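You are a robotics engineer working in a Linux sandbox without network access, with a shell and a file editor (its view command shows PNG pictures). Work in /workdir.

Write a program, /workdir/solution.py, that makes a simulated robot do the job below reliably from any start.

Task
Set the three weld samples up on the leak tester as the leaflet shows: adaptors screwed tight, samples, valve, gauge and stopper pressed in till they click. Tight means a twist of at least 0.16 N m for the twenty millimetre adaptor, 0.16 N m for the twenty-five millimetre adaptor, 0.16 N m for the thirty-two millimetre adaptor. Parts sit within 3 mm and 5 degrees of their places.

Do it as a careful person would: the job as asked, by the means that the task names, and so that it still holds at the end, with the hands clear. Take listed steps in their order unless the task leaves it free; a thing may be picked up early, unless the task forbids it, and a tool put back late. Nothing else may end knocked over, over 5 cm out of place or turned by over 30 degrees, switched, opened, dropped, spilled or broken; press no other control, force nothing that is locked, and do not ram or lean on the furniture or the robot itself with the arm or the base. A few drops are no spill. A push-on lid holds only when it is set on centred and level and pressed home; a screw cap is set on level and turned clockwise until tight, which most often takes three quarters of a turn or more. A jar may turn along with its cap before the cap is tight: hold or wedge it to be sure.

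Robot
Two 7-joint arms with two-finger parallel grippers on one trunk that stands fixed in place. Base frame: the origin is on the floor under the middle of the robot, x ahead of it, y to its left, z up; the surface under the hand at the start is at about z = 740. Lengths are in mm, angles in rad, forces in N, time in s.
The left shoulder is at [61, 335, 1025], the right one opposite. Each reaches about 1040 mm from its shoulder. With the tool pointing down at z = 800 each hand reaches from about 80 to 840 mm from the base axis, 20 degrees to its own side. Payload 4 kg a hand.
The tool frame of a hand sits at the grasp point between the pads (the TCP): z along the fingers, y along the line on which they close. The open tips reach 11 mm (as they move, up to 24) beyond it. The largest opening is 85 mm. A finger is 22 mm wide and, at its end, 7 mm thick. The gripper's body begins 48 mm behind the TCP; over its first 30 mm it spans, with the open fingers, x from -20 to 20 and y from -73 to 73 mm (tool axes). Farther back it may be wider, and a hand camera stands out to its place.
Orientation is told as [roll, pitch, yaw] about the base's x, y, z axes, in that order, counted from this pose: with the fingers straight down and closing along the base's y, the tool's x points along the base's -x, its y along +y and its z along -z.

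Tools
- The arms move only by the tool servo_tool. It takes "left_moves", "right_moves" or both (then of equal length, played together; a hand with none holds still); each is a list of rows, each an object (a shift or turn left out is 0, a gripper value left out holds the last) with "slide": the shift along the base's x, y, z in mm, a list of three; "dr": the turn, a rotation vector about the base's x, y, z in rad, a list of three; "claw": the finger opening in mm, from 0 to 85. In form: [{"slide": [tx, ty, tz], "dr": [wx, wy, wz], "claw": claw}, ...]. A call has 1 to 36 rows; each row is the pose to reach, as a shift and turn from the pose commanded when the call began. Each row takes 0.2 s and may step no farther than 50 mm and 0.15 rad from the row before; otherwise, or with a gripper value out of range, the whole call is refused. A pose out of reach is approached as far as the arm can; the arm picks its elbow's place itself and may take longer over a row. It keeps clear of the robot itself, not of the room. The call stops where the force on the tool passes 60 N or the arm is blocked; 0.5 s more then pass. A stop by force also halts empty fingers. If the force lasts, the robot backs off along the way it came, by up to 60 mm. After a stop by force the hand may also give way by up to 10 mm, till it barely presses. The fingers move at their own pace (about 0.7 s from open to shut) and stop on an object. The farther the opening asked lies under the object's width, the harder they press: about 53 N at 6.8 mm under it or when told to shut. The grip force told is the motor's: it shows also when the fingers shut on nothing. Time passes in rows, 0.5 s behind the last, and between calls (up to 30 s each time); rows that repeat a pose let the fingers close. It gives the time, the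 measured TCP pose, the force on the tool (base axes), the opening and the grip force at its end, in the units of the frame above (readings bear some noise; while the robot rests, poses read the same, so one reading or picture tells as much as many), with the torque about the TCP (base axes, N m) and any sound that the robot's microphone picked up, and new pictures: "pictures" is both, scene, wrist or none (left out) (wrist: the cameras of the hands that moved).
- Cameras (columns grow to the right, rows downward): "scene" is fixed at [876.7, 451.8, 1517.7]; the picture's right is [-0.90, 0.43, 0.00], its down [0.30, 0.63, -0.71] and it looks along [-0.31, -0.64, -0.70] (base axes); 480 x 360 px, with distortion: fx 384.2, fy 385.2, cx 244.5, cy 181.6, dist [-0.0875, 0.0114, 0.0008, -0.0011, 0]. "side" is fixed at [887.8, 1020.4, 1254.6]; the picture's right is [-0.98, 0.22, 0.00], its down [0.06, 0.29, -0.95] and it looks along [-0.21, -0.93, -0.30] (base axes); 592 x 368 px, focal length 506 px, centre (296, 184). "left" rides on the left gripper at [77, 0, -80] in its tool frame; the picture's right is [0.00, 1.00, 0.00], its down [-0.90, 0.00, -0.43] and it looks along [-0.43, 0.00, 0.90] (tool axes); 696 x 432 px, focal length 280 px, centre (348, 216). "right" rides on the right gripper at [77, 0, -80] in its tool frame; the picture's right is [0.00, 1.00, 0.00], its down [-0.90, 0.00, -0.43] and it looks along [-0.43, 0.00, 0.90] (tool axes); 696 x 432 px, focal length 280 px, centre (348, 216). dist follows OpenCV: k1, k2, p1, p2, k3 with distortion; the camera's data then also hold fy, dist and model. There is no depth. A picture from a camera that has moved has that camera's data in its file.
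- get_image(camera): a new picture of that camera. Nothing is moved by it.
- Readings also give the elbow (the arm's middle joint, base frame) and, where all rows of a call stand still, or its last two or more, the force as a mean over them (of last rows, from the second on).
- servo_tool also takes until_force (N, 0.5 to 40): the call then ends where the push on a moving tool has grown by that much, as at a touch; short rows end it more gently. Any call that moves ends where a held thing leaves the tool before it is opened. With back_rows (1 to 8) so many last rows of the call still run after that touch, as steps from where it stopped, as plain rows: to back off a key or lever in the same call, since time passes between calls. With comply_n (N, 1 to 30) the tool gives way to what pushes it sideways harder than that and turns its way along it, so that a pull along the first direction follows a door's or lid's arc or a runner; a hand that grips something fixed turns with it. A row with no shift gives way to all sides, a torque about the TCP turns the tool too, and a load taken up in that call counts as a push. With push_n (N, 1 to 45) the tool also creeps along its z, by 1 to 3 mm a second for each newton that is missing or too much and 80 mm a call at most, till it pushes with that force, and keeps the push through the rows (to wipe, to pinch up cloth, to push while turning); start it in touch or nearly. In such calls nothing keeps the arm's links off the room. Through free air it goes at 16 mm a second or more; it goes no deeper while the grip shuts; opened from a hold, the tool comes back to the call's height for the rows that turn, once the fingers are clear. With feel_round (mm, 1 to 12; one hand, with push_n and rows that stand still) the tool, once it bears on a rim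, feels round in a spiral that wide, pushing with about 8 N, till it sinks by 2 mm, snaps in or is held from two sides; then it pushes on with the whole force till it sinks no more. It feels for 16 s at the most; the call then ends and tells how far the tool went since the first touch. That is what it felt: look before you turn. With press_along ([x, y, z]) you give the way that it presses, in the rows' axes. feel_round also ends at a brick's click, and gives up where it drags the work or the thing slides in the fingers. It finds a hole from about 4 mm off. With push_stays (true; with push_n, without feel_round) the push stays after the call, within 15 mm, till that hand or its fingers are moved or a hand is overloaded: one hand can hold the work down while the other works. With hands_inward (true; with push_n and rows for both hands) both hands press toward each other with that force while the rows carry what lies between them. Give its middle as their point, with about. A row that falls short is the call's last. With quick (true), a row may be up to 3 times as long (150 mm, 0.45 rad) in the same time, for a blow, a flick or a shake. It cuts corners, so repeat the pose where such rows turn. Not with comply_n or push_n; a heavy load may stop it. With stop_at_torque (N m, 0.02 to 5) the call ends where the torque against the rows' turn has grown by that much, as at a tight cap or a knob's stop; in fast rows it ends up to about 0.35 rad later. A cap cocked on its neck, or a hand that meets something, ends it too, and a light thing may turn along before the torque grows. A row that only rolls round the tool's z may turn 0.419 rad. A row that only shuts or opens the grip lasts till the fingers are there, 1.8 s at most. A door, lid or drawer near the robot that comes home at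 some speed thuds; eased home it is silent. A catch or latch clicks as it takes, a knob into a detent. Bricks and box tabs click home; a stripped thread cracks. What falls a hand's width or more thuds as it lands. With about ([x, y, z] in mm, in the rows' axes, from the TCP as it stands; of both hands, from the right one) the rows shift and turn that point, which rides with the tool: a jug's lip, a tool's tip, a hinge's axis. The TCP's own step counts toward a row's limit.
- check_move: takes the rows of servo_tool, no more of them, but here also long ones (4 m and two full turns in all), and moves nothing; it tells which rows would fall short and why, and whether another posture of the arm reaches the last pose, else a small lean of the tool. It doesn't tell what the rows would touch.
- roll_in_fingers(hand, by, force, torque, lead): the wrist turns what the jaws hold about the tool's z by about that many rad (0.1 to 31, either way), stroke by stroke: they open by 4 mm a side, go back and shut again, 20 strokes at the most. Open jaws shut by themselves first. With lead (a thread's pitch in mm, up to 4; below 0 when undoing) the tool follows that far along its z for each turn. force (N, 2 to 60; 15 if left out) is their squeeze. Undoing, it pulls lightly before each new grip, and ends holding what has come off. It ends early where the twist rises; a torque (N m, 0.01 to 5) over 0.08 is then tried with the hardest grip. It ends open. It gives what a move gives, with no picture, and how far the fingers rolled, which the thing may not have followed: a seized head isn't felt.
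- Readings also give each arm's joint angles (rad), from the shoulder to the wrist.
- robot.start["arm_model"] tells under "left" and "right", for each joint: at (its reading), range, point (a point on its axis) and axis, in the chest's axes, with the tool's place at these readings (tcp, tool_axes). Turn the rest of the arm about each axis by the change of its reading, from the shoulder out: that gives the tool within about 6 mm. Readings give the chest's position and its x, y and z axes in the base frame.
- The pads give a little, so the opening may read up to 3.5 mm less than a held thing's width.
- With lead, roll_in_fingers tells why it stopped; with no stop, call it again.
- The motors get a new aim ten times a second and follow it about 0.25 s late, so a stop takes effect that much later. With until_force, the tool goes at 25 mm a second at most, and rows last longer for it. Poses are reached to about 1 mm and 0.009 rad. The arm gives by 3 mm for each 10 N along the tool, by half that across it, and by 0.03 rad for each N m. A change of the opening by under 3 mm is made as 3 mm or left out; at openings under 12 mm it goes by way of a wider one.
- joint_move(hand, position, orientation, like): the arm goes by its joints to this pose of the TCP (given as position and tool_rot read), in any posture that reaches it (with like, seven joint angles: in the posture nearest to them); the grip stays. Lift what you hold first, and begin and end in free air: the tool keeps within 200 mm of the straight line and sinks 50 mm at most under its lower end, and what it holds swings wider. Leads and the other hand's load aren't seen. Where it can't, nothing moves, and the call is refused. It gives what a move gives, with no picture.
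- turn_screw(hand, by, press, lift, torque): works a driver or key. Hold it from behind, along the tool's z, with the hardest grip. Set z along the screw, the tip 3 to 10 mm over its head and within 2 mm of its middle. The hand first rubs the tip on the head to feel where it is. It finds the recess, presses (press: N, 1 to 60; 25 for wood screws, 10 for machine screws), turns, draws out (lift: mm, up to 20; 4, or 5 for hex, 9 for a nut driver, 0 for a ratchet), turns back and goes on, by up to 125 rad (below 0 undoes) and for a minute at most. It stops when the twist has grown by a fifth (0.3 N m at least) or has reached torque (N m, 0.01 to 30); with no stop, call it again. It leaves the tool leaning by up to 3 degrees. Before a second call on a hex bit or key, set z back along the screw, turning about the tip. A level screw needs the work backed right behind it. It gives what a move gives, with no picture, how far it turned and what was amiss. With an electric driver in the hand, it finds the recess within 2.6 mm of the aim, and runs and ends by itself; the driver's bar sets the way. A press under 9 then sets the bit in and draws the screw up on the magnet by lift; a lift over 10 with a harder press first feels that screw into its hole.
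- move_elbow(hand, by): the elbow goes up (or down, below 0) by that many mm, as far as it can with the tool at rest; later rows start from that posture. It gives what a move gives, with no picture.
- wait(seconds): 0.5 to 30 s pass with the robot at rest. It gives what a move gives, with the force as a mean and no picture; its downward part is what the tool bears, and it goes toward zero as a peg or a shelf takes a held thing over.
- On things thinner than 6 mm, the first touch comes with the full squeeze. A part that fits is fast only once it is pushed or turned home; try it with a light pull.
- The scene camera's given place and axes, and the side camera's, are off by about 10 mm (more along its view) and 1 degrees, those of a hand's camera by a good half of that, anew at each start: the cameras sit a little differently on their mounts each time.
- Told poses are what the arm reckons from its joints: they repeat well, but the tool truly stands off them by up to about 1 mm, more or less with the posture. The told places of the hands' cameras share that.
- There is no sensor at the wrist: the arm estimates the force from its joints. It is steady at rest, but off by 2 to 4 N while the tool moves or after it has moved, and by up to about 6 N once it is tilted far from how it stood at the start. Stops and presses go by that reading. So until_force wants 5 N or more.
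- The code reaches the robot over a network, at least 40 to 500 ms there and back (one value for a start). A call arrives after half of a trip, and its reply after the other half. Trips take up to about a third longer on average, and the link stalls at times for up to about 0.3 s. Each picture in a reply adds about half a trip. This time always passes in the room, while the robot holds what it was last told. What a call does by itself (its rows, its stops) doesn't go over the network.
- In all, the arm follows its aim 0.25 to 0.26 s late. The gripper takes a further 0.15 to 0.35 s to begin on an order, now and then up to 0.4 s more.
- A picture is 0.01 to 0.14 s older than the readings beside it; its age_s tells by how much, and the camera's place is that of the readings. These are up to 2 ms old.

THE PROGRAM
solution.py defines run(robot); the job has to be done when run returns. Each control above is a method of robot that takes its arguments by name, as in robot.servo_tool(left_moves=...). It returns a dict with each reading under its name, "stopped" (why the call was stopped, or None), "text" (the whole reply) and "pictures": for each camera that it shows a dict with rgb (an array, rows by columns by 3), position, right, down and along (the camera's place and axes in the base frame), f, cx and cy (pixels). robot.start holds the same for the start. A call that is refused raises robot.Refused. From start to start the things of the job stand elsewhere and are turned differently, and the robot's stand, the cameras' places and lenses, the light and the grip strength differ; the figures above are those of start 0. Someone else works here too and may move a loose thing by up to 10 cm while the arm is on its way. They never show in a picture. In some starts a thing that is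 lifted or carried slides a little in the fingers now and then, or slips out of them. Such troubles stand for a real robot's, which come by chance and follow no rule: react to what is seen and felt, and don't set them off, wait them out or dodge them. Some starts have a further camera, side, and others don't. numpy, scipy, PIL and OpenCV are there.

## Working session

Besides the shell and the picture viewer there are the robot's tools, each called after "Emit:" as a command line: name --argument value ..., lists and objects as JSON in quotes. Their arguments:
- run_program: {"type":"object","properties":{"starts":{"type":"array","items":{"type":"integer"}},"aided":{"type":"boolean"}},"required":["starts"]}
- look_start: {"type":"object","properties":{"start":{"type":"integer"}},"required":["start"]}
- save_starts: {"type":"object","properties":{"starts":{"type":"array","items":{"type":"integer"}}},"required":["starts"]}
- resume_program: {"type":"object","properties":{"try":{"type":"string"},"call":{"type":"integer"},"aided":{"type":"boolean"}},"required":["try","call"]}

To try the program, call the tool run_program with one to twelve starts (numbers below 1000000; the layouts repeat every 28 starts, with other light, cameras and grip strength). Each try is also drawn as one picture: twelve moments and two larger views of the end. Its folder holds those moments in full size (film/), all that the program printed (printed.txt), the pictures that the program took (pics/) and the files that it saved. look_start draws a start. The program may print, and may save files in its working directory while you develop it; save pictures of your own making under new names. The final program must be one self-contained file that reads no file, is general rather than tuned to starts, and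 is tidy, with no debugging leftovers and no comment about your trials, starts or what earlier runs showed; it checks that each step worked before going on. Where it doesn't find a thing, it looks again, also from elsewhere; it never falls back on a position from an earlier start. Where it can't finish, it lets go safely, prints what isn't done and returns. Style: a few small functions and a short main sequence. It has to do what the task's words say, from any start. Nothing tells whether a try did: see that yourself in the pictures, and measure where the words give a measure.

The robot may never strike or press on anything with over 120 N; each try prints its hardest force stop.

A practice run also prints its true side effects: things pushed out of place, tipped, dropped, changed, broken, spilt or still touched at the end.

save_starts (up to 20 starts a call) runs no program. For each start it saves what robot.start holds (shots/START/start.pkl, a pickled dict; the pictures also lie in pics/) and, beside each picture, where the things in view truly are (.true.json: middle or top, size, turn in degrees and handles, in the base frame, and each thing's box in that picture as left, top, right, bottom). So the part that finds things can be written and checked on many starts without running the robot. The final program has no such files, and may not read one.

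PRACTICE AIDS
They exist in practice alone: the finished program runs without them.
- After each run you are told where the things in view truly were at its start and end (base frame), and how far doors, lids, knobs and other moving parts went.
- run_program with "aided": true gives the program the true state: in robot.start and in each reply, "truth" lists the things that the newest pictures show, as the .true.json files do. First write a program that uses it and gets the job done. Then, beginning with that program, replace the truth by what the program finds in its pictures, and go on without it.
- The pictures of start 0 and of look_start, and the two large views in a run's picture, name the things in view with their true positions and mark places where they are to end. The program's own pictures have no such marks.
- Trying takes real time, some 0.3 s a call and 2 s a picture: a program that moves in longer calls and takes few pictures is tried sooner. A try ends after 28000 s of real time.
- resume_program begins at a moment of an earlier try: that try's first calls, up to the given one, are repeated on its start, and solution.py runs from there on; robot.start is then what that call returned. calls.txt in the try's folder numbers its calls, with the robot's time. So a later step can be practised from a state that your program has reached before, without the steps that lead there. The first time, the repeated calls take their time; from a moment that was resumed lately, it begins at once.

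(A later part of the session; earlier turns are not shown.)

```bash
cd /workdir; cat src/c_vision.py src/d_arm.py
```

```text
# ---------------------------------------------------------------- seeing

CAMERA = frame([77, 0, -79.3]) @ spin(Y, -0.4455) @ spin(Z, PI / 2)  # in the tool frame


class View:
    """One picture; that of a hand's camera also knows the arm and how the hand stood."""

    def __init__(self, picture, arm=None):
        self.rgb, self.arm = np.asarray(picture["rgb"]), arm
        axes = np.transpose([picture["right"], picture["down"], picture["along"]])
        self.told = frame(picture["position"], Rotation.from_matrix(axes).as_rotvec())
        self.focal, self.middle = picture["f"], np.array([picture["cx"], picture["cy"]]) - 0.5
        self.bend = picture.get("dist", [0, 0])[:2]
        self.hand = moved(arm.pose, hand_solids(arm.gap)[:8]) if arm else []

    @property
    def pose(self):
        return self.told @ self.arm.mount.pose if self.arm else self.told

    def project(self, points):
        pose = self.pose
        local = (points - place_of(pose)) @ pose[:3, :3]
        flat = local[..., :2] / np.maximum(local[..., 2:], 1)
        if any(self.bend):
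            square = np.minimum(np.sum(flat ** 2, -1, keepdims=True), 2)
            flat = flat * (1 + self.bend[0] * square + self.bend[1] * square ** 2)
        return (flat * self.focal + self.middle).astype(np.float32)

    def rays(self, pixels):
        return unit(np.c_[(pixels - self.middle) / self.focal, np.ones(len(pixels))]) @ self.pose[:3, :3].T

    def shows(self, points, solids, colour=None):
        """Which points lie in the picture unhidden; with a colour: and before a thing of another."""
        eye, pixels = place_of(self.pose), self.project(points)
        share, hit = cast(eye, points, solids + self.hand)
        shown = (1 - share) * norm(points - eye, axis=1) < 1
        if colour is not None:
            shown &= np.array([solid.colour for solid in solids + self.hand] + [colour])[hit] != colour
        return shown & (pixels > 3).all(1) & (pixels < np.array(self.rgb.shape[1::-1]) - 4).all(1)

    def learn_colours(self, table):
        """How well each pixel suits each colour, judged against the colour of the table's top."""
        def over(value, low, high):
            return np.clip((value - low) / (high - low), 0, 1)

        self.light = cv2.GaussianBlur(self.rgb.astype(np.float32), (0, 0), 0.7) / np.float32(table.mean())
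        level = np.log((self.light * table.mean() + 8) / (table + 8)).astype(np.float32)
        red, bright, blue = level[..., 0] - level[..., 1], level[..., 1], level[..., 2] - level[..., 1]
        neutral = over(blue - red, 0.12, 0.28) * over(red, -0.6, -0.4) * over(blue, 0.65, 0.45)
        maps = {GREEN: over(red, -0.4, -0.8) * over(blue, 0.1, -0.2), BLUE: over(blue, 0.4, 0.65) * over(red, 0.3, 0),
                RED: over(red, 0.35, 0.7), BRASS: over(blue, -0.1, -0.3) * over(red, -0.5, -0.3),
                BLACK: np.maximum(neutral * over(bright, 0.2, -0.2), over(bright, -1, -1.4)),
                GREY: neutral * over(bright, -0.6, -0.2)}
        maps[WOOD] = over(np.hypot(red, blue), 0.25, 0.12)
        self.colours = [np.uint8(255 * maps[colour]) for colour in sorted(maps)]

    def suits(self, colours, pixels):
        """How well the pixels (last but one axis: one for each colour) suit the colours, 0 to 1."""
        result = np.zeros(pixels.shape[:-1], np.float32)
        for colour in set(colours):
            result[..., colours == colour] = sample(self.colours[colour], pixels[..., colours == colour, :]) / 255
        return result


def sample(image, pixels):
    flat = np.ascontiguousarray(pixels, np.float32).reshape(-1, pixels.shape[-2], 2)
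    values = cv2.remap(image, flat, None, cv2.INTER_LINEAR)
    return values.reshape(pixels.shape[:-1] + image.shape[2:])


def guess_bench(views):
    """Roughly where the tester is: a pale bar of its size with the brown top all round it."""
    def mean(image, size, ahead, left):
        return np.roll(cv2.blur(image, size), (-ahead, -left), (0, 1))

    cells = grid(range(-700, 700, 5), range(-700, 700, 5), [32]).reshape(280, 280, 3)
    found = []
    for heading in np.radians(range(-90, 90, 5)):
        points, score = carry(frame([550, 100, TABLE_HEIGHT], heading * Z), cells), 0
        for view in views:
            pale = np.log(view.rgb[..., 2].astype(np.float32) + 30)
            flat = cv2.remap(pale, view.project(points), None, cv2.INTER_LINEAR, borderMode=cv2.BORDER_REPLICATE)
            steps = [mean(flat, (16, 8), 0, v) - mean(flat, (16, 5), u, v) for u in (-11, 11) for v in (-16, 0, 16)]
            steps += [mean(flat, (16, 8), 0, 16 * end) - mean(flat, (5, 8), 0, 31 * end) for end in (-1, 1)]
            contrast = np.clip(np.sort(steps, 0)[:3].mean(0), 0, 0.7)
            score = score + cv2.dilate(contrast, np.ones((7, 7))) + 0.2 * contrast
        found.append((score.max(), frame(points.reshape(-1, 3)[score.argmax()] - 32 * Z, heading * Z)))
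    return max(found, key=lambda entry: entry[0])[1]


def find_edges(view, thing, others, width):
    """Match the thing's visible edges with edges in the picture, up to width pixels to each side.

    Gives the model's points, the edges' normals, the pixels found and how good each one is."""
    eye, own = place_of(view.pose), thing.solids
    step = max(norm(eye - place_of(thing.pose)) / 80, max(solid.half.max() for solid in own) / 25)
    points, directions = map(np.concatenate, zip(*(edges(solid, eye, step) for solid in own)))
    seen = view.shows(points, own + others)
    points, pixels = points[seen], view.project(points[seen])
    along = unit(view.project(points + directions[seen]) - pixels)
    normals = along @ np.array([[0, 1], [-1, 0]])
    solids = own + others
    hits = cast(eye, eye + view.rays(np.r_[pixels - 1.5 * normals, pixels + 1.5 * normals]), solids + view.hand)[1]
    hits = hits.reshape(2, -1)
    colours = np.array([solid.colour for solid in solids + view.hand] + [-1])[hits]
    sides = np.where(hits < len(own), colours, -1)
    keep = (sides.max(0) >= 0) & (hits.max(0) < len(solids))
    points, pixels, along, normals, sides = points[keep], pixels[keep], along[keep], normals[keep], sides[:, keep]
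    worth = np.where(colours[0] == colours[1], 0.3, 1.0)[keep]
    if not keep.any():
        return points, normals, pixels, worth, worth
    offsets = np.arange(-width - 2, width + 2.1, 0.5)
    lines = pixels + offsets[:, None, None] * normals
    profile = sum(sample(view.light, lines + aside * along) for aside in (-1.2, 0, 1.2)) / 3
    slope = norm(profile[2:] - profile[:-2], axis=2)
    before, here, after = slope[2:-4], slope[3:-3], slope[4:-2]
    merit = here / (here + 0.05 + 0.05 * profile[4:-4].mean(2)) * (here >= np.maximum(before, after))
    for side, other, beside in ((*sides, lines[:-8]), (*sides[::-1], lines[8:])):
        match = view.suits(np.where(side < 0, other, side), beside)
        merit = merit * (0.25 + 0.75 * np.where(side < 0, 1 - match, match))
    best = np.argmax(merit / (1 + (offsets[4:-4, None] / width) ** 2), 0), np.arange(len(points))
    peak = 0.25 * (after - before)[best] / np.maximum((2 * here - before - after)[best], 1e-6)
    found = pixels + (offsets[4:-4][best[0]] + np.clip(peak, -0.5, 0.5))[:, None] * normals
    return carry(inv(thing.pose), points), normals, found, merit[best], worth


def fit(things, views, others, loose, widths=(8, 5, 3, 2, 2)):
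    """Move what is loose till the things' edges lie on those of the views; tell how well they do.

    loose lists (thing or camera mount, frame to move it in, spread of its six freedoms)."""
    def put(change):
        for (item, pivot, spread), home, part in zip(loose, homes, change.reshape(-1, 6)):
            item.pose = pivot @ frame(*(part * spread).reshape(2, 3)) @ inv(pivot) @ home

    def misses(change):
        put(change)
        return np.concatenate([np.sum(normals * (view.project(carry(thing.pose, points)) - found), 1)
                               for view, thing, points, normals, found, _, _ in matches])

    homes, change = [item.pose for item, _, _ in loose], np.zeros(6 * len(loose))
    for width in widths:
        matches = [(view, thing, *find_edges(view, thing, others + [
            solid for other in things if other is not thing for solid in other.solids], width))
                   for view in views for thing in things]
        merit, worth = (np.concatenate([match[k] for match in matches]) for k in (5, 6))
        miss = misses(change)
        slopes = np.array([(misses(change + nudge) - miss) / 0.02 for nudge in 0.02 * np.eye(len(change))])
        step = np.zeros(len(change))
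        for scale in (width / 2, width / 3, width / 4):
            weighted = slopes * merit * worth / (1 + ((miss + step @ slopes) / scale) ** 2) / width
            step = -np.linalg.solve(weighted @ slopes.T + np.eye(len(change)), weighted @ miss + change)
        change = change + step
        miss = misses(change)
    return np.sum(worth * merit / (1 + miss ** 4)) / (worth.sum() + 10)


def guesses(part, rest, views, others, cells):
    """The likeliest poses of a part that rests in this way over one of the cells, by its colours."""
    eye, below = 5000 * Z, grid(range(-48, 49, 6), range(-24, 25, 6), [0])
    share, hit = cast(eye, below, moved(rest, part.shape))
    colours = np.array([solid.colour for solid in part.shape] + [WOOD])[hit]
    points = eye + (below[colours != WOOD] - eye) * share[colours != WOOD, None]
    colours = colours[colours != WOOD]
    weights = 1 / np.bincount(colours)[colours] / len(set(colours))
    telling = points[colours == colours.min()]
    anchor = telling[norm(telling - telling.mean(0), axis=1).argmin()]
    spots = cells + anchor[2] * Z
    suit = np.array([view.suits(np.array([colours.min()]), view.project(spots[:, None]))[:, 0] for view in views])
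    spots, suit = spots[suit.max(0) > 0.5], suit[:, suit.max(0) > 0.5]
    seen = np.array([view.shows(spots, others, colours.min()) for view in views])
    support = (suit * seen).sum(0) / (seen.sum(0) + 0.5)
    best = np.argsort(-support)[:min(500, np.sum(support > 0.3))]
    if not len(best):
        return []
    poses = frame(spots[best, None], np.outer(circle(20), Z)) @ frame(-anchor)
    score = np.zeros(poses.shape[:2])
    for view, shown in zip(views, seen[:, best]):
        if shown.any():
            score[shown] += view.suits(colours, view.project(carry(poses[shown], points))) @ weights
    score, poses = (score / (seen[:, best].sum(0)[:, None] + 0.5)).ravel(), poses.reshape(-1, 4, 4) @ rest
    ends, found = carry(poses, np.outer([0, part.length], Z)), []
    while len(found) < 3 and score.max() > 0.3:
        index = score.argmax()
        found.append(poses[index])
        score[norm(ends - ends[index], axis=2).max(1) < 25] = 0
    return found


def refine(part, views, others):
    """Fit a loose part to the nearest views that show it; tell how well it fits.

    If it fits about as well resting on the flat top under it, it is taken to do so."""
    marks = carry(part.pose, part.skin[::len(part.skin) // 12])
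    views = [view for view in views if view.shows(marks, others).mean() > 0.5]
    views = sorted(views, key=lambda view: norm(place_of(view.pose) - part.middle))[:4]
    if not views:
        return 0
    widths = [width for width in (16, 10) if width * norm(place_of(views[0].pose) - part.middle) < 3000]
    loose = (part, frame(part.middle), [5, 5, 3, 0.05, 0.05, 0.2])
    quality = fit([part], views, others, [loose], widths + [6, 4, 3, 2])
    free, ends = part.pose, np.outer([0, part.length], Z)
    ground = part.middle - Z * min(cast(part.middle, part.middle[None] - Z, others)[0][0], 1000)
    rests = (frame(ground, np.outer(circle(240), Z))[:, None] @ part.rests).reshape(-1, 4, 4)
    errors = norm(carry(rests, ends) - carry(free, ends), axis=2).max(1)
    if errors.min() < 4:
        part.pose = rests[np.argmin(errors - rests[:, :3, 0] @ free[:3, 0])]
        resting = fit([part], views, others, [(part, frame(part.middle), [3, 3, 0, 0, 0, 0.1])], (3, 2, 2))
        if resting > 0.85 * quality and clearance(carry(part.pose, part.skin), others) > -2:
            return resting
    part.pose = free
    return quality


def find_dial(gauge, views, others):
    """Turn the gauge's model round if the dial's fine marks show on its back, or none on its face."""
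    votes = 0
    for view, side in itertools.product(views, (1, -1)):
        points = carry(gauge.pose, grid([10.1 * side], range(-13, 14), range(43, 70)))
        shown, bright = view.shows(points, gauge.solids + others), view.light[..., 1]
        if shown.mean() > 0.5:
            pixels = view.project(points[shown])
            marks = sample(1 - (bright + 0.01) / (cv2.morphologyEx(bright, cv2.MORPH_CLOSE, np.ones((7, 7))) + 0.01), pixels)
            votes += side * cv2.contourArea(cv2.convexHull(pixels)) * min(np.percentile(marks, 90) - 0.09, 0.07)
    if votes < 0:
        gauge.pose = gauge.pose @ spin(Z, PI)


def search(part, views, others, cells):
    """Put the part where it best fits the views, over one of the cells; tell how well it fits."""
    def attempt(start):
        part.pose = start
        quality = refine(part, views, others)
        room = clearance(carry(part.pose, part.skin), others)
        results.append((quality * (room > -6) - 0.05 * (part.pose[2, 2] < -0.5), part.pose))
        results.sort(key=lambda result: -result[0])

    results, known = [], [] if part.pose is None else [part.pose]
    for start in known + [guess for rest in part.rests for guess in guesses(part, rest, views, others, cells)]:
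        attempt(start)
    if not results:
        return 0
    part.pose = results[0][1]
    if abs(part.pose[2, 2]) < 0.5:
        attempt(frame(part.middle, PI * Z) @ frame(-part.middle) @ part.pose)
    search.results = results  # DEV
    quality, part.pose = results[0]
    if isinstance(part, Gauge):
        find_dial(part, views, others)
    return quality


# ---------------------------------------------------------------- the arms

JOINT_MARGINS = np.array([[0.1, 0.1, 0.9, 0.2, 0.3, 2.17, 0.2], [0.1, 0.1, 0.9, 0.1, 0.3, 0.06, 0.2]])
READY = np.array([0.1, 0, 1.6, 0, 1.44])  # joints 2 to 6: elbow up, hand high and pointing down
LEVELS = TABLE_HEIGHT + np.array([0, 100, 130, 160, 200, 250, 330])


class Setback(Exception):
    """A step didn't go as planned."""


def glide(start, end, steps, long_way=0):
    """Poses on a straight line: the tool's axis swings the shortest way, and it rolls about it."""
    tilt = swing(start[:3, 2], end[:3, 2])
    rest = inv(frame(turn=tilt) @ start) @ end
    roll = np.arctan2(rest[1, 0], rest[0, 0])
    roll -= long_way * np.copysign(2 * PI, roll)
    share = np.linspace(0, 1, steps + 1)[1:]
    poses = spin(tilt, share) @ start @ spin(Z, share * roll)
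    poses[:, :3, 3] = place_of(start) + np.outer(share, place_of(end) - place_of(start))
    return poses


def rows_between(start, end, long_way=0, step=45.0):
    """The glide between two poses, cut as finely as the servo's rows have to be."""
    first = glide(start, end, 100, long_way)[0]
    steps = 100 * max(norm(place_of(first) - place_of(start)) / step, norm(turn_of(first @ inv(start))) / 0.13)
    return glide(start, end, int(steps) + 1, long_way)


class Link:
    """The robot, with its newest readings and the count of the clicks that it has heard."""

    def __init__(self, robot):
        self.robot, self.reading, self.clicks = robot, robot.start, 0

    def call(self, name, **arguments):
        try:
            self.reading = getattr(self.robot, name)(**arguments)
        except self.robot.Refused as refusal:
            raise Setback(f"{name} was refused: {refusal}")
        self.clicks += any(word in str(self.reading.get("heard")) for word in ("snap", "click"))
        return self.reading


class Arm:
    """One arm: its readings, its kinematics and its moves."""

    def __init__(self, link, side):
        self.link, self.side, self.calibrated = link, side, False
        self.model = {key: np.array(value) for key, value in link.robot.start["arm_model"][side].items()}
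        self.chest, self.tool = frame(link.reading["chest position"]), frame(self.model["tcp"])
        self.chest[:3, :3] = np.transpose(link.reading["chest axes"])
        self.tool[:3, :3] = self.model["tool_axes"].T
        joints = carry(self.chest, np.r_[self.model["point"][1::2], [self.model["tcp"]]])
        self.shoulder, self.lengths = joints[0], norm(np.diff(joints, axis=0), axis=1)
        self.low, self.high = self.model["range"].T + JOINT_MARGINS * [[1], [-1]]
        self.mount, self.aim = Thing("camera mount", [], np.eye(4)), None

    def read(self, name):
        return np.array(self.link.reading[f"{self.side}_{name}"], float)

    @property
    def pose(self):
        turn = Rotation.from_euler("xyz", self.read("tool_rot")).as_rotvec()
        return frame(self.read("position"), turn) @ spin(Y, PI)

    @property
    def angles(self):
        return self.read("joint angles")

    @property
    def gap(self):
        return float(np.clip(self.read("finger_gap"), 0, 85))

    @property
    def solids(self):
        points = self.forward(self.angles)[1]
        return [rod(points[k], points[k + 2], 55) for k in (1, 3)] + moved(self.pose, hand_solids(self.gap))

    def forward(self, angles):
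        """The tool's pose, and each joint's point and axis, at these angles."""
        points, axes = self.model["point"], unit(self.model["axis"])
        turns = frame(points, (angles - self.model["at"])[:, None] * axes) @ frame(-points)
        links = np.array(list(itertools.accumulate(turns, np.matmul, initial=self.chest))[1:])
        return links[-1] @ self.tool, carry(links, points[:, None])[:, 0], (links[:, :3, :3] @ axes[..., None])[..., 0]

    def strain(self, tools):
        """How awkward the tool poses are with the elbow up; infinite where they are out of reach."""
        (upper, fore, hand), fingers = self.lengths, tools[:, :3, 2]
        wrist = place_of(tools) - hand * fingers - self.shoulder
        far, along = norm(wrist, axis=1, keepdims=True), unit(wrist)
        ahead = np.clip((far ** 2 + upper ** 2 - fore ** 2) / (2 * far), 1 - upper, upper - 1)
        elbow = ahead * along + np.sqrt(upper ** 2 - ahead ** 2) * unit(Z - along * along[:, 2:])
        forearm, slack = wrist - elbow, upper + fore - far[:, 0]
        bend = norm(swing(forearm, fingers), axis=1)
        twist = norm(swing(np.cross(elbow, forearm), np.cross(forearm, fingers)), axis=1)
        stoop = np.sum(elbow[:, :2] * unit(wrist[:, :2]), 1)
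        excess = [1 - slack / 50, slack / 100 - 3.5, 2 * bend - 3.2, 1.5 - 3 * bend, twist - 1.7, 1 - stoop / 100]
        possible = (slack > 8) & (slack < 470) & (bend > 0.25) & (bend < 1.95) & (twist < 2.5)
        return np.where(possible, np.maximum(excess, 0).sum(0), np.inf)

    def follow(self, angles, path, obstacles):
        """The joint angles as the servo leads the tool along the path, as far as the arm gets."""
        low, high = np.minimum(self.low, angles - 0.1), np.maximum(self.high, angles + 0.1)
        (tool, points, axes), trace, forearms = self.forward(angles), [], []
        for goal in path:
            jacobian = np.c_[np.cross(axes, place_of(tool) - points) / 1000, axes]
            error = np.r_[(place_of(goal) - place_of(tool)) / 1000, turn_of(goal @ inv(tool))]
            change = jacobian @ np.linalg.solve(jacobian.T @ jacobian + 2e-5 * np.eye(6), error)
            angles = angles + change
            if abs(change).max() > 0.7 or (angles < low).any() or (angles > high).any():
                break
            tool, points, axes = self.forward(angles)
            trace.append(angles)
            forearms.append(np.linspace(points[3], points[5], 6))
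        return trace and trace[:np.cumprod(clearance(np.array(forearms), obstacles, 70) > 65).sum()]

    def at_ease(self, angles):
        return bool((angles > self.low).all() and (angles < self.high).all())

    def route(self, start, angles, goal, obstacles, body):
        """The lowest free way for the body (points in the tool frame) and the last angles, or None."""
        for long_way in (0, 1):
            for level in LEVELS:
                up, over = (shift(Z, max(level - pose[2, 3], 0)) @ pose for pose in (start, goal))
                across = rows_between(up, over, long_way)
                if clearance(carry(glide(up, over, 2 * len(across), long_way), body), obstacles, 20).min() < 20:
                    continue
                path = np.r_[[start], rows_between(start, up), [up], across, [over], rows_between(over, goal)]
                trace = self.follow(angles, path, obstacles)
                if len(trace) == len(path) and self.at_ease(trace[-1]):
                    return path[1:], trace[-1]
                break
        return None

    def way_back(self, obstacles, body):
        """A free way up and then straight in the joints to the ready posture, or None."""
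        x, y, _ = place_of(self.pose) - self.shoulder
        for lift, roll in grid([0, 40, 80, 140, 200], [0, -1.5, 1.5]):
            rise = rows_between(self.pose, shift(Z, lift) @ self.pose)
            lifted = [self.angles, *self.follow(self.angles, rise, obstacles)][-1]
            ready = np.r_[np.clip(-np.arctan2(y, x), -0.6, 0.6), READY, np.clip(lifted[6] + roll, -2.4, 2.4)]
            poses = [self.forward(angles)[0] for angles in np.linspace(lifted, ready, 12)]
            back = np.concatenate([rows_between(*pair) for pair in zip([rise[-1]] + poses[1:], poses[1:])])
            path = np.r_[rise, back]
            if clearance(carry(back, body), obstacles).min() > 12 and len(self.follow(self.angles, path, obstacles)) == len(path):
                return path
        return None

    def servo(self, rows, **options):
        reply = self.link.call("servo_tool", **{f"{self.side}_moves": rows}, **options)
        if reply["stopped"] or "push_n" in options:
            self.aim = None
        return reply

    def play(self, path, claw=None, **options):
        """Lead the tool along the path in one call, whose rows count from the pose last aimed at."""
        start, self.aim = self.pose if self.aim is None else self.aim, path[-1]
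        fingers = {} if claw is None else {"claw": claw}
        return self.servo([{"slide": (place_of(pose) - place_of(start)).tolist(),
                            "dr": turn_of(pose @ inv(start)).tolist(), **fingers} for pose in path], **options)

    def move(self, goal, **options):
        return self.play(rows_between(self.pose, goal, step=40), **options)

    def run(self, path, claw=None):
        """Play a path through free air, and make sure that the tool gets to its end."""
        self.aim = None
        for piece in np.array_split(path, (len(path) + 19) // 20):
            stopped = self.play(piece, claw)["stopped"]
            if stopped or norm(place_of(self.pose) - place_of(piece[-1])) > 8:
                raise Setback(f"the {self.side} hand fell short: {stopped}")

    def raise_elbow(self):
        if abs(self.angles[2]) > 0.8:
            self.link.call("move_elbow", hand=self.side, by=150)
```

```bash
cd /workdir; cat src/e_cell.py src/f_plan.py
```

```text
# ---------------------------------------------------------------- the bench as it is known

SURVEY = np.array([[-80, -220, 0], [80, -220, 0], [50, 0, 0], [80, 220, 0], [-80, 220, 0], [-100, 0, 0]])
OPEN_HAND = skin(hand_solids(85), 22)
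DEGREE = PI / 180


class Cell:
    """The robot at its bench, and what is known of the things there."""

    def __init__(self, robot):
        self.link = Link(robot)
        self.arms = [Arm(self.link, side) for side in ("left", "right")]
        views = [View(robot.start["pictures"][name]) for name in ("scene", "left", "right")]
        self.tester, self.leaflet = Thing("tester", TESTER, guess_bench(views)), Thing("leaflet", LEAFLET)
        adaptors = [Adaptor(self.tester, *sizes) for sizes in ((32, 46), (25, 39), (20, 34))]
        samples = [Sample(*sizes) for sizes in zip(adaptors, (32, 25, 20), (90, 96, 84), (34, 33, 32))]
        tops = [Valve(samples[2]), Gauge(samples[1]), Stopper(samples[0])]
        self.parts = samples + adaptors + tops
        self.steps = [[step[1], step[0], step[2]] for step in (adaptors, samples, tops)]  # the middle one first
        self.arm, self.views, self.table_colour = None, [], {}

    def things(self, *without):
        things = [thing for thing in [self.tester] + self.parts if thing not in without]
        return moved(self.tester.pose, FITTINGS) + [solid for thing in things for solid in thing.solids]

    def scenery(self, *without):
        """What a camera may see."""
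        return self.things(*without) + moved(self.tester.pose, TABLE) + self.leaflet.solids

    def obstacles(self, *without):
        """What the hands have to keep off, apart from each other."""
        leaflet = [] if self.leaflet.pose is None else moved(self.leaflet.pose, LEAFLET_ROOM)
        return self.things(*without) + moved(self.tester.pose, ROOM) + leaflet + ROBOT

    def other(self, arm):
        return self.arms[arm is self.arms[0]]

    def wander(self, arm, goals, costs):
        """Take the open hand to the best of the goals, high over the table; tell whether it got there."""
        arm.raise_elbow()
        obstacles = self.obstacles() + moved(self.tester.pose, UNSEEN) + self.other(arm).solids
        costs = costs + arm.strain(goals) + 0.15 * norm(turn_of(goals @ inv(arm.pose)), axis=1)
        costs[clearance(carry(goals, OPEN_HAND), obstacles, 25) < 25] = np.inf
        for goal in goals[cheapest(costs, 30)]:
            way = arm.route(arm.pose, arm.angles, goal, obstacles, OPEN_HAND)
            if way:
                arm.run(way[0], 85)
                return True
        return False

    def withdraw(self, arm):
        """Take the empty hand back from the work, with the elbow up."""
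        path = arm.way_back(self.obstacles() + self.other(arm).solids, skin(hand_solids(arm.gap), 15))
        if path is not None:
            arm.run(path)
        else: print("NO WAY BACK", arm.angles)  # DEV
        arm.raise_elbow()

    def park(self, arm):
        """Take the hand out to its own side."""
        far, bearing, roll = grid([240, 300], [0.2, 0.45, 0.7], circle(8)).T
        spots = frame(arm.shoulder + 50 * Z) @ spin(Z, np.sign(arm.shoulder[1]) * bearing) @ shift(X, far)
        if not self.wander(arm, spots @ spin(Z, roll) @ spin(Y, PI), -2 * bearing):
            raise Setback(f"the {arm.side} hand has no way aside")

    def work_with(self, arm):
        if arm is not self.arm:
            self.park(self.other(arm))
            self.arm = arm

    def photo(self, arm):
        view = View(arm.servo([{}], pictures="wrist")["pictures"][arm.side], arm)
        spots = carry(self.tester.pose, grid(range(-220, 100, 12), range(-365, 370, 12), [0]))
        spots = spots[view.shows(spots, self.things())]
        if len(spots) > 20:
            self.table_colour[arm] = np.median(sample(view.rgb, view.project(spots)), 0)
        view.learn_colours(self.table_colour.get(arm, np.full(3, 128)))
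        return view

    def look(self, arm, targets, distance, earlier=()):
        """Pictures of the targets, each from a side that the others don't have."""
        views, (tilt, side, roll) = [], grid([0.05, 0.3, 0.55, 0.8], circle(10), circle(8)).T
        for target in targets:
            cameras = frame(target) @ spin(Z, side) @ spin(Y, PI - tilt) @ spin(Z, roll) @ shift(Z, -distance)
            goals = cameras @ inv(CAMERA)
            costs = np.where(goals[:, 2, 2] < -0.5, 0.5 * tilt, np.inf)
            for view in [*earlier, *views]:
                costs += 0.6 * np.exp(-(norm(turn_of(cameras @ inv(view.told)), axis=1) / 0.8) ** 2)
                costs += 0.6 * np.exp(-(norm(place_of(cameras) - place_of(view.told), axis=1) / 120) ** 2)
            if self.wander(arm, goals, costs):
                views.append(self.photo(arm))
        return views

    def calibrate(self, arm, views):
        """Fit the tester, the leaflet and the way the arm's camera sits on its mount to the views."""
        tester, leaflet, others = self.tester, self.leaflet, self.things(self.tester)
        mount = (arm.mount, np.eye(4), [4, 4, 8] + 3 * [DEGREE / 2])
        if leaflet.pose is None:
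            fit([tester], views, [], [(tester, tester.pose, [20, 20, 0, 0, 0, 8 * DEGREE])], (25, 20, 12, 8))
        fit([tester], views, others, [(tester, tester.pose, [10, 10, 0, 0, 0, 3 * DEGREE]), mount], (12, 8, 6, 4, 3))
        leaflet.pose = tester.pose @ shift(X, 212)
        loose = (leaflet, leaflet.pose, [25, 40, 0, 0, 0, 5 * DEGREE])
        fit([leaflet], views, self.things(), [loose], (40, 30, 20, 12, 8, 4, 2))
        bench = Thing("bench", TESTER + TABLE, tester.pose)
        loose = (bench, bench.pose, [3, 3, 0.1, 0, 0, DEGREE])
        quality = fit([bench], views, others + leaflet.solids, [loose, mount], (4, 3, 2, 2))
        tester.pose, arm.calibrated = bench.pose, quality > 0.3
        print("calibrated", arm.side, len(views), round(quality, 2))  # DEV
        if not arm.calibrated:
            raise Setback("the tester isn't where it seemed to be")

    def table_cells(self):
        """Places on the table, and on what is fixed to it."""
        cells = grid(range(-235, 330, 5), range(-395, 400, 5), [0])
        share = np.minimum(cast(1e5 * Z, cells, TESTER[:1] + FITTINGS)[0], 1)
        return carry(self.tester.pose, cells + np.outer(1e5 * (1 - share), Z))

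    def survey(self, arm):
        """Look the whole table over: find the parts, and see whether the fitted ones are still home."""
        self.work_with(arm)
        self.views = views = self.look(arm, carry(self.tester.pose, SURVEY), 420, self.views)
        if len(views) < 3:
            raise Setback(f"the {arm.side} hand can't look the table over")
        self.calibrate(arm, views)
        for part in self.parts:
            quality = search(part, views, self.scenery(part), self.table_cells())
            if part.done: print("  seen", part.name, round(quality, 2), place_of(inv(part.seat) @ part.pose), np.degrees(np.arccos(min(1, part.pose[2, 2]))).round(1))  # DEV
            if quality < 0.25:
                part.pose = None
        for part in itertools.chain(*self.steps):
            part.done = part.done and part.base.done and part.pose is not None and part.in_mouth(3)


# ---------------------------------------------------------------- planning a part's move

HOVER = 55.0
Move = namedtuple("Move", "cost arm part grip hold goal")


def tilt_cost(downward, steepest=1.65):
    tilt = np.arccos(np.clip(downward, -1, 1))
    return np.where(tilt < steepest, 0.5 * tilt ** 2, np.inf)


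def rate(cell, part, grip, poses, holds, costs):
    """Add to the costs (one for each arm) how awkward it is to hold the part so at these poses.

    Gives the indices of the best ones that leave the hand free to come and go, and their costs."""
    obstacles, tools = cell.obstacles(part), poses @ holds
    costs = costs + np.transpose([arm.strain(tools) for arm in cell.arms])
    index, tightness = np.arange(len(tools)), np.zeros(len(tools))
    for thinning, count in ((13, 15000), (1, 700)):
        index = index[cheapest(costs[index].min(1) + tightness[index], count)]
        if len(index):
            fingers = clearance(carry(tools[index], grip.fingers[::thinning]), obstacles, 7)
            body = clearance(carry(tools[index], grip.body[::thinning]), obstacles, 25)
            lifted = inv(poses[index]) @ shift(Z, np.array([[6], [16], [30]])) @ tools[index]
            own = clearance(carry(lifted, grip.open_pads[::thinning]), part.shape).min(0)
            tightness[index] = (7 - fingers) / 8 + (25 - body) / 30
            index = index[(fingers > 1.5) & (body > 6) & (own > 1.5)]
    return index, costs[index] + tightness[index, None]


def moves(cell, part, grip, goals, goal_costs, steepest):
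    """The moves by which this grip can take the part to one of the goals."""
    fingers = grip.holds[:, :3, 2]
    placing = goal_costs + tilt_cost(-fingers @ goals[:, 2, :3].T, steepest)
    picking = grip.costs + tilt_cost(-fingers @ part.pose[2, :3], 1.1) + placing.min(1)
    changing = [0.0 if arm is cell.arm else 0.5 if arm.calibrated else 1.0 for arm in cell.arms]
    poses = np.broadcast_to(part.pose, grip.holds.shape)
    picks, costs = rate(cell, part, grip, poses, grip.holds, picking[:, None] + changing)
    rows, ends = np.nonzero(np.isfinite(placing[picks]))
    holds, extra = grip.holds[picks[rows]], placing[picks[rows], ends] - placing.min(1)[picks[rows]]
    pairs, costs = rate(cell, part, grip, goals[ends], holds, costs[rows] + extra[:, None])
    return [Move(cost, arm, part, grip, holds[pair], goals[ends[pair]])
            for pair, both in zip(pairs, costs) for arm, cost in zip(cell.arms, both) if cost < np.inf]


def laden(move):
    """Points on the hand and the part that it holds, in the tool frame."""
    return np.r_[move.grip.hand, carry(inv(move.hold), move.part.skin[::7])]


def plan(cell, part, goals, goal_costs, steepest=1.65):
    """The best move of the part to one of the goals for which an arm has a way, or None."""
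    options = [move for grip in part.grips for move in moves(cell, part, grip, goals, goal_costs, steepest)]
    failed = set()
    for move in sorted(options, key=lambda move: move.cost):
        arm, pick, place = move.arm, part.pose @ move.hold, move.goal @ move.hold
        coming, going = ((arm, *np.round(pose[:3] * [2.5, 2.5, 2.5, 0.01]).flat) for pose in (pick, place))
        if coming in failed or going in failed or len(failed) > 40:
            continue
        parked = cell.other(arm).solids if arm is cell.arm else []
        way = arm.route(arm.pose, arm.angles, shift(Z, HOVER) @ pick, cell.obstacles() + parked, move.grip.hand)
        if way and arm.route(pick, way[1], place, cell.obstacles(part) + parked, laden(move)):
            return move
        failed.add(going if way else coming)
    return None


def plan_fitting(cell, part):
    """The best move of the part straight to its seat; the gauge's dial should look to the front."""
    heading = turn_of(cell.tester.pose)[2]
    askew = circle(24) - PI
    costs = (askew != 0) * (1.5 + 0.2 * abs(askew)) * isinstance(part, Gauge)
    goals = part.seat @ spin(Z, heading + PI + askew)
    return plan(cell, part, goals, costs, 0.3 if isinstance(part, Adaptor) else 1.65)


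def handy_hold(grip, attitude):
    """The hold by which a part that rests so on a bare table is best taken and stood up."""
    tools, fingers = attitude @ grip.holds, grip.holds[:, :3, 2]
    lowest = (tools[:, 2, :3] @ np.r_[grip.fingers, grip.body].T).min(1) + tools[:, 2, 3]
    costs = grip.costs + tilt_cost(-tools[:, 2, 2]) + tilt_cost(-fingers[:, 2]) + abs(tools[:, 2, 1])
    return grip.holds[np.argmin(np.where(lowest > 3, costs, np.inf))]


def plan_clearing(cell, part):
    """The best move of the part to another free place, from where it will be handy to take."""
    standing, _, lying = part.rests
    squat, upright = isinstance(part, (Adaptor, Stopper)), part.pose[2, 2] > 0.9
    attitudes = [(standing, 0)] if squat or upright else []
    attitudes += [] if upright else [(lying @ spin(Z, over), 3 * squat) for over in (0, PI)]
    u, v, heading = grid(range(-190, -60, 20), range(-330, 340, 20), circle(12)).T
    spots, grip = frame(np.c_[u, v, 0 * u], np.outer(heading, Z)), part.grips[0]
    goals, goal_costs = [], []
    for attitude, cost in attitudes:
        outline, poses = carry(spots @ attitude, part.skin[::15]), cell.tester.pose @ spots @ attitude
        room = clearance(carry(poses, part.skin[::15]), cell.things(), 40)
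        usable = (room > 8) & (outline[..., 0] > -205).all(1) & (abs(outline[..., 1]) < 365).all(1)
        costs = np.where(usable, cost + (40 - room) / 25 + np.hypot(u, v) / 400, np.inf)
        holds = np.broadcast_to(handy_hold(grip, attitude), poses.shape)
        index, costs = rate(cell, part, grip, poses, holds, costs[:, None])
        best = cheapest(costs.min(1), 200)[::2]
        goals, goal_costs = goals + list(poses[index[best]]), goal_costs + list(costs.min(1)[best])
    return plan(cell, part, np.array(goals), np.array(goal_costs)) if goals else None
```

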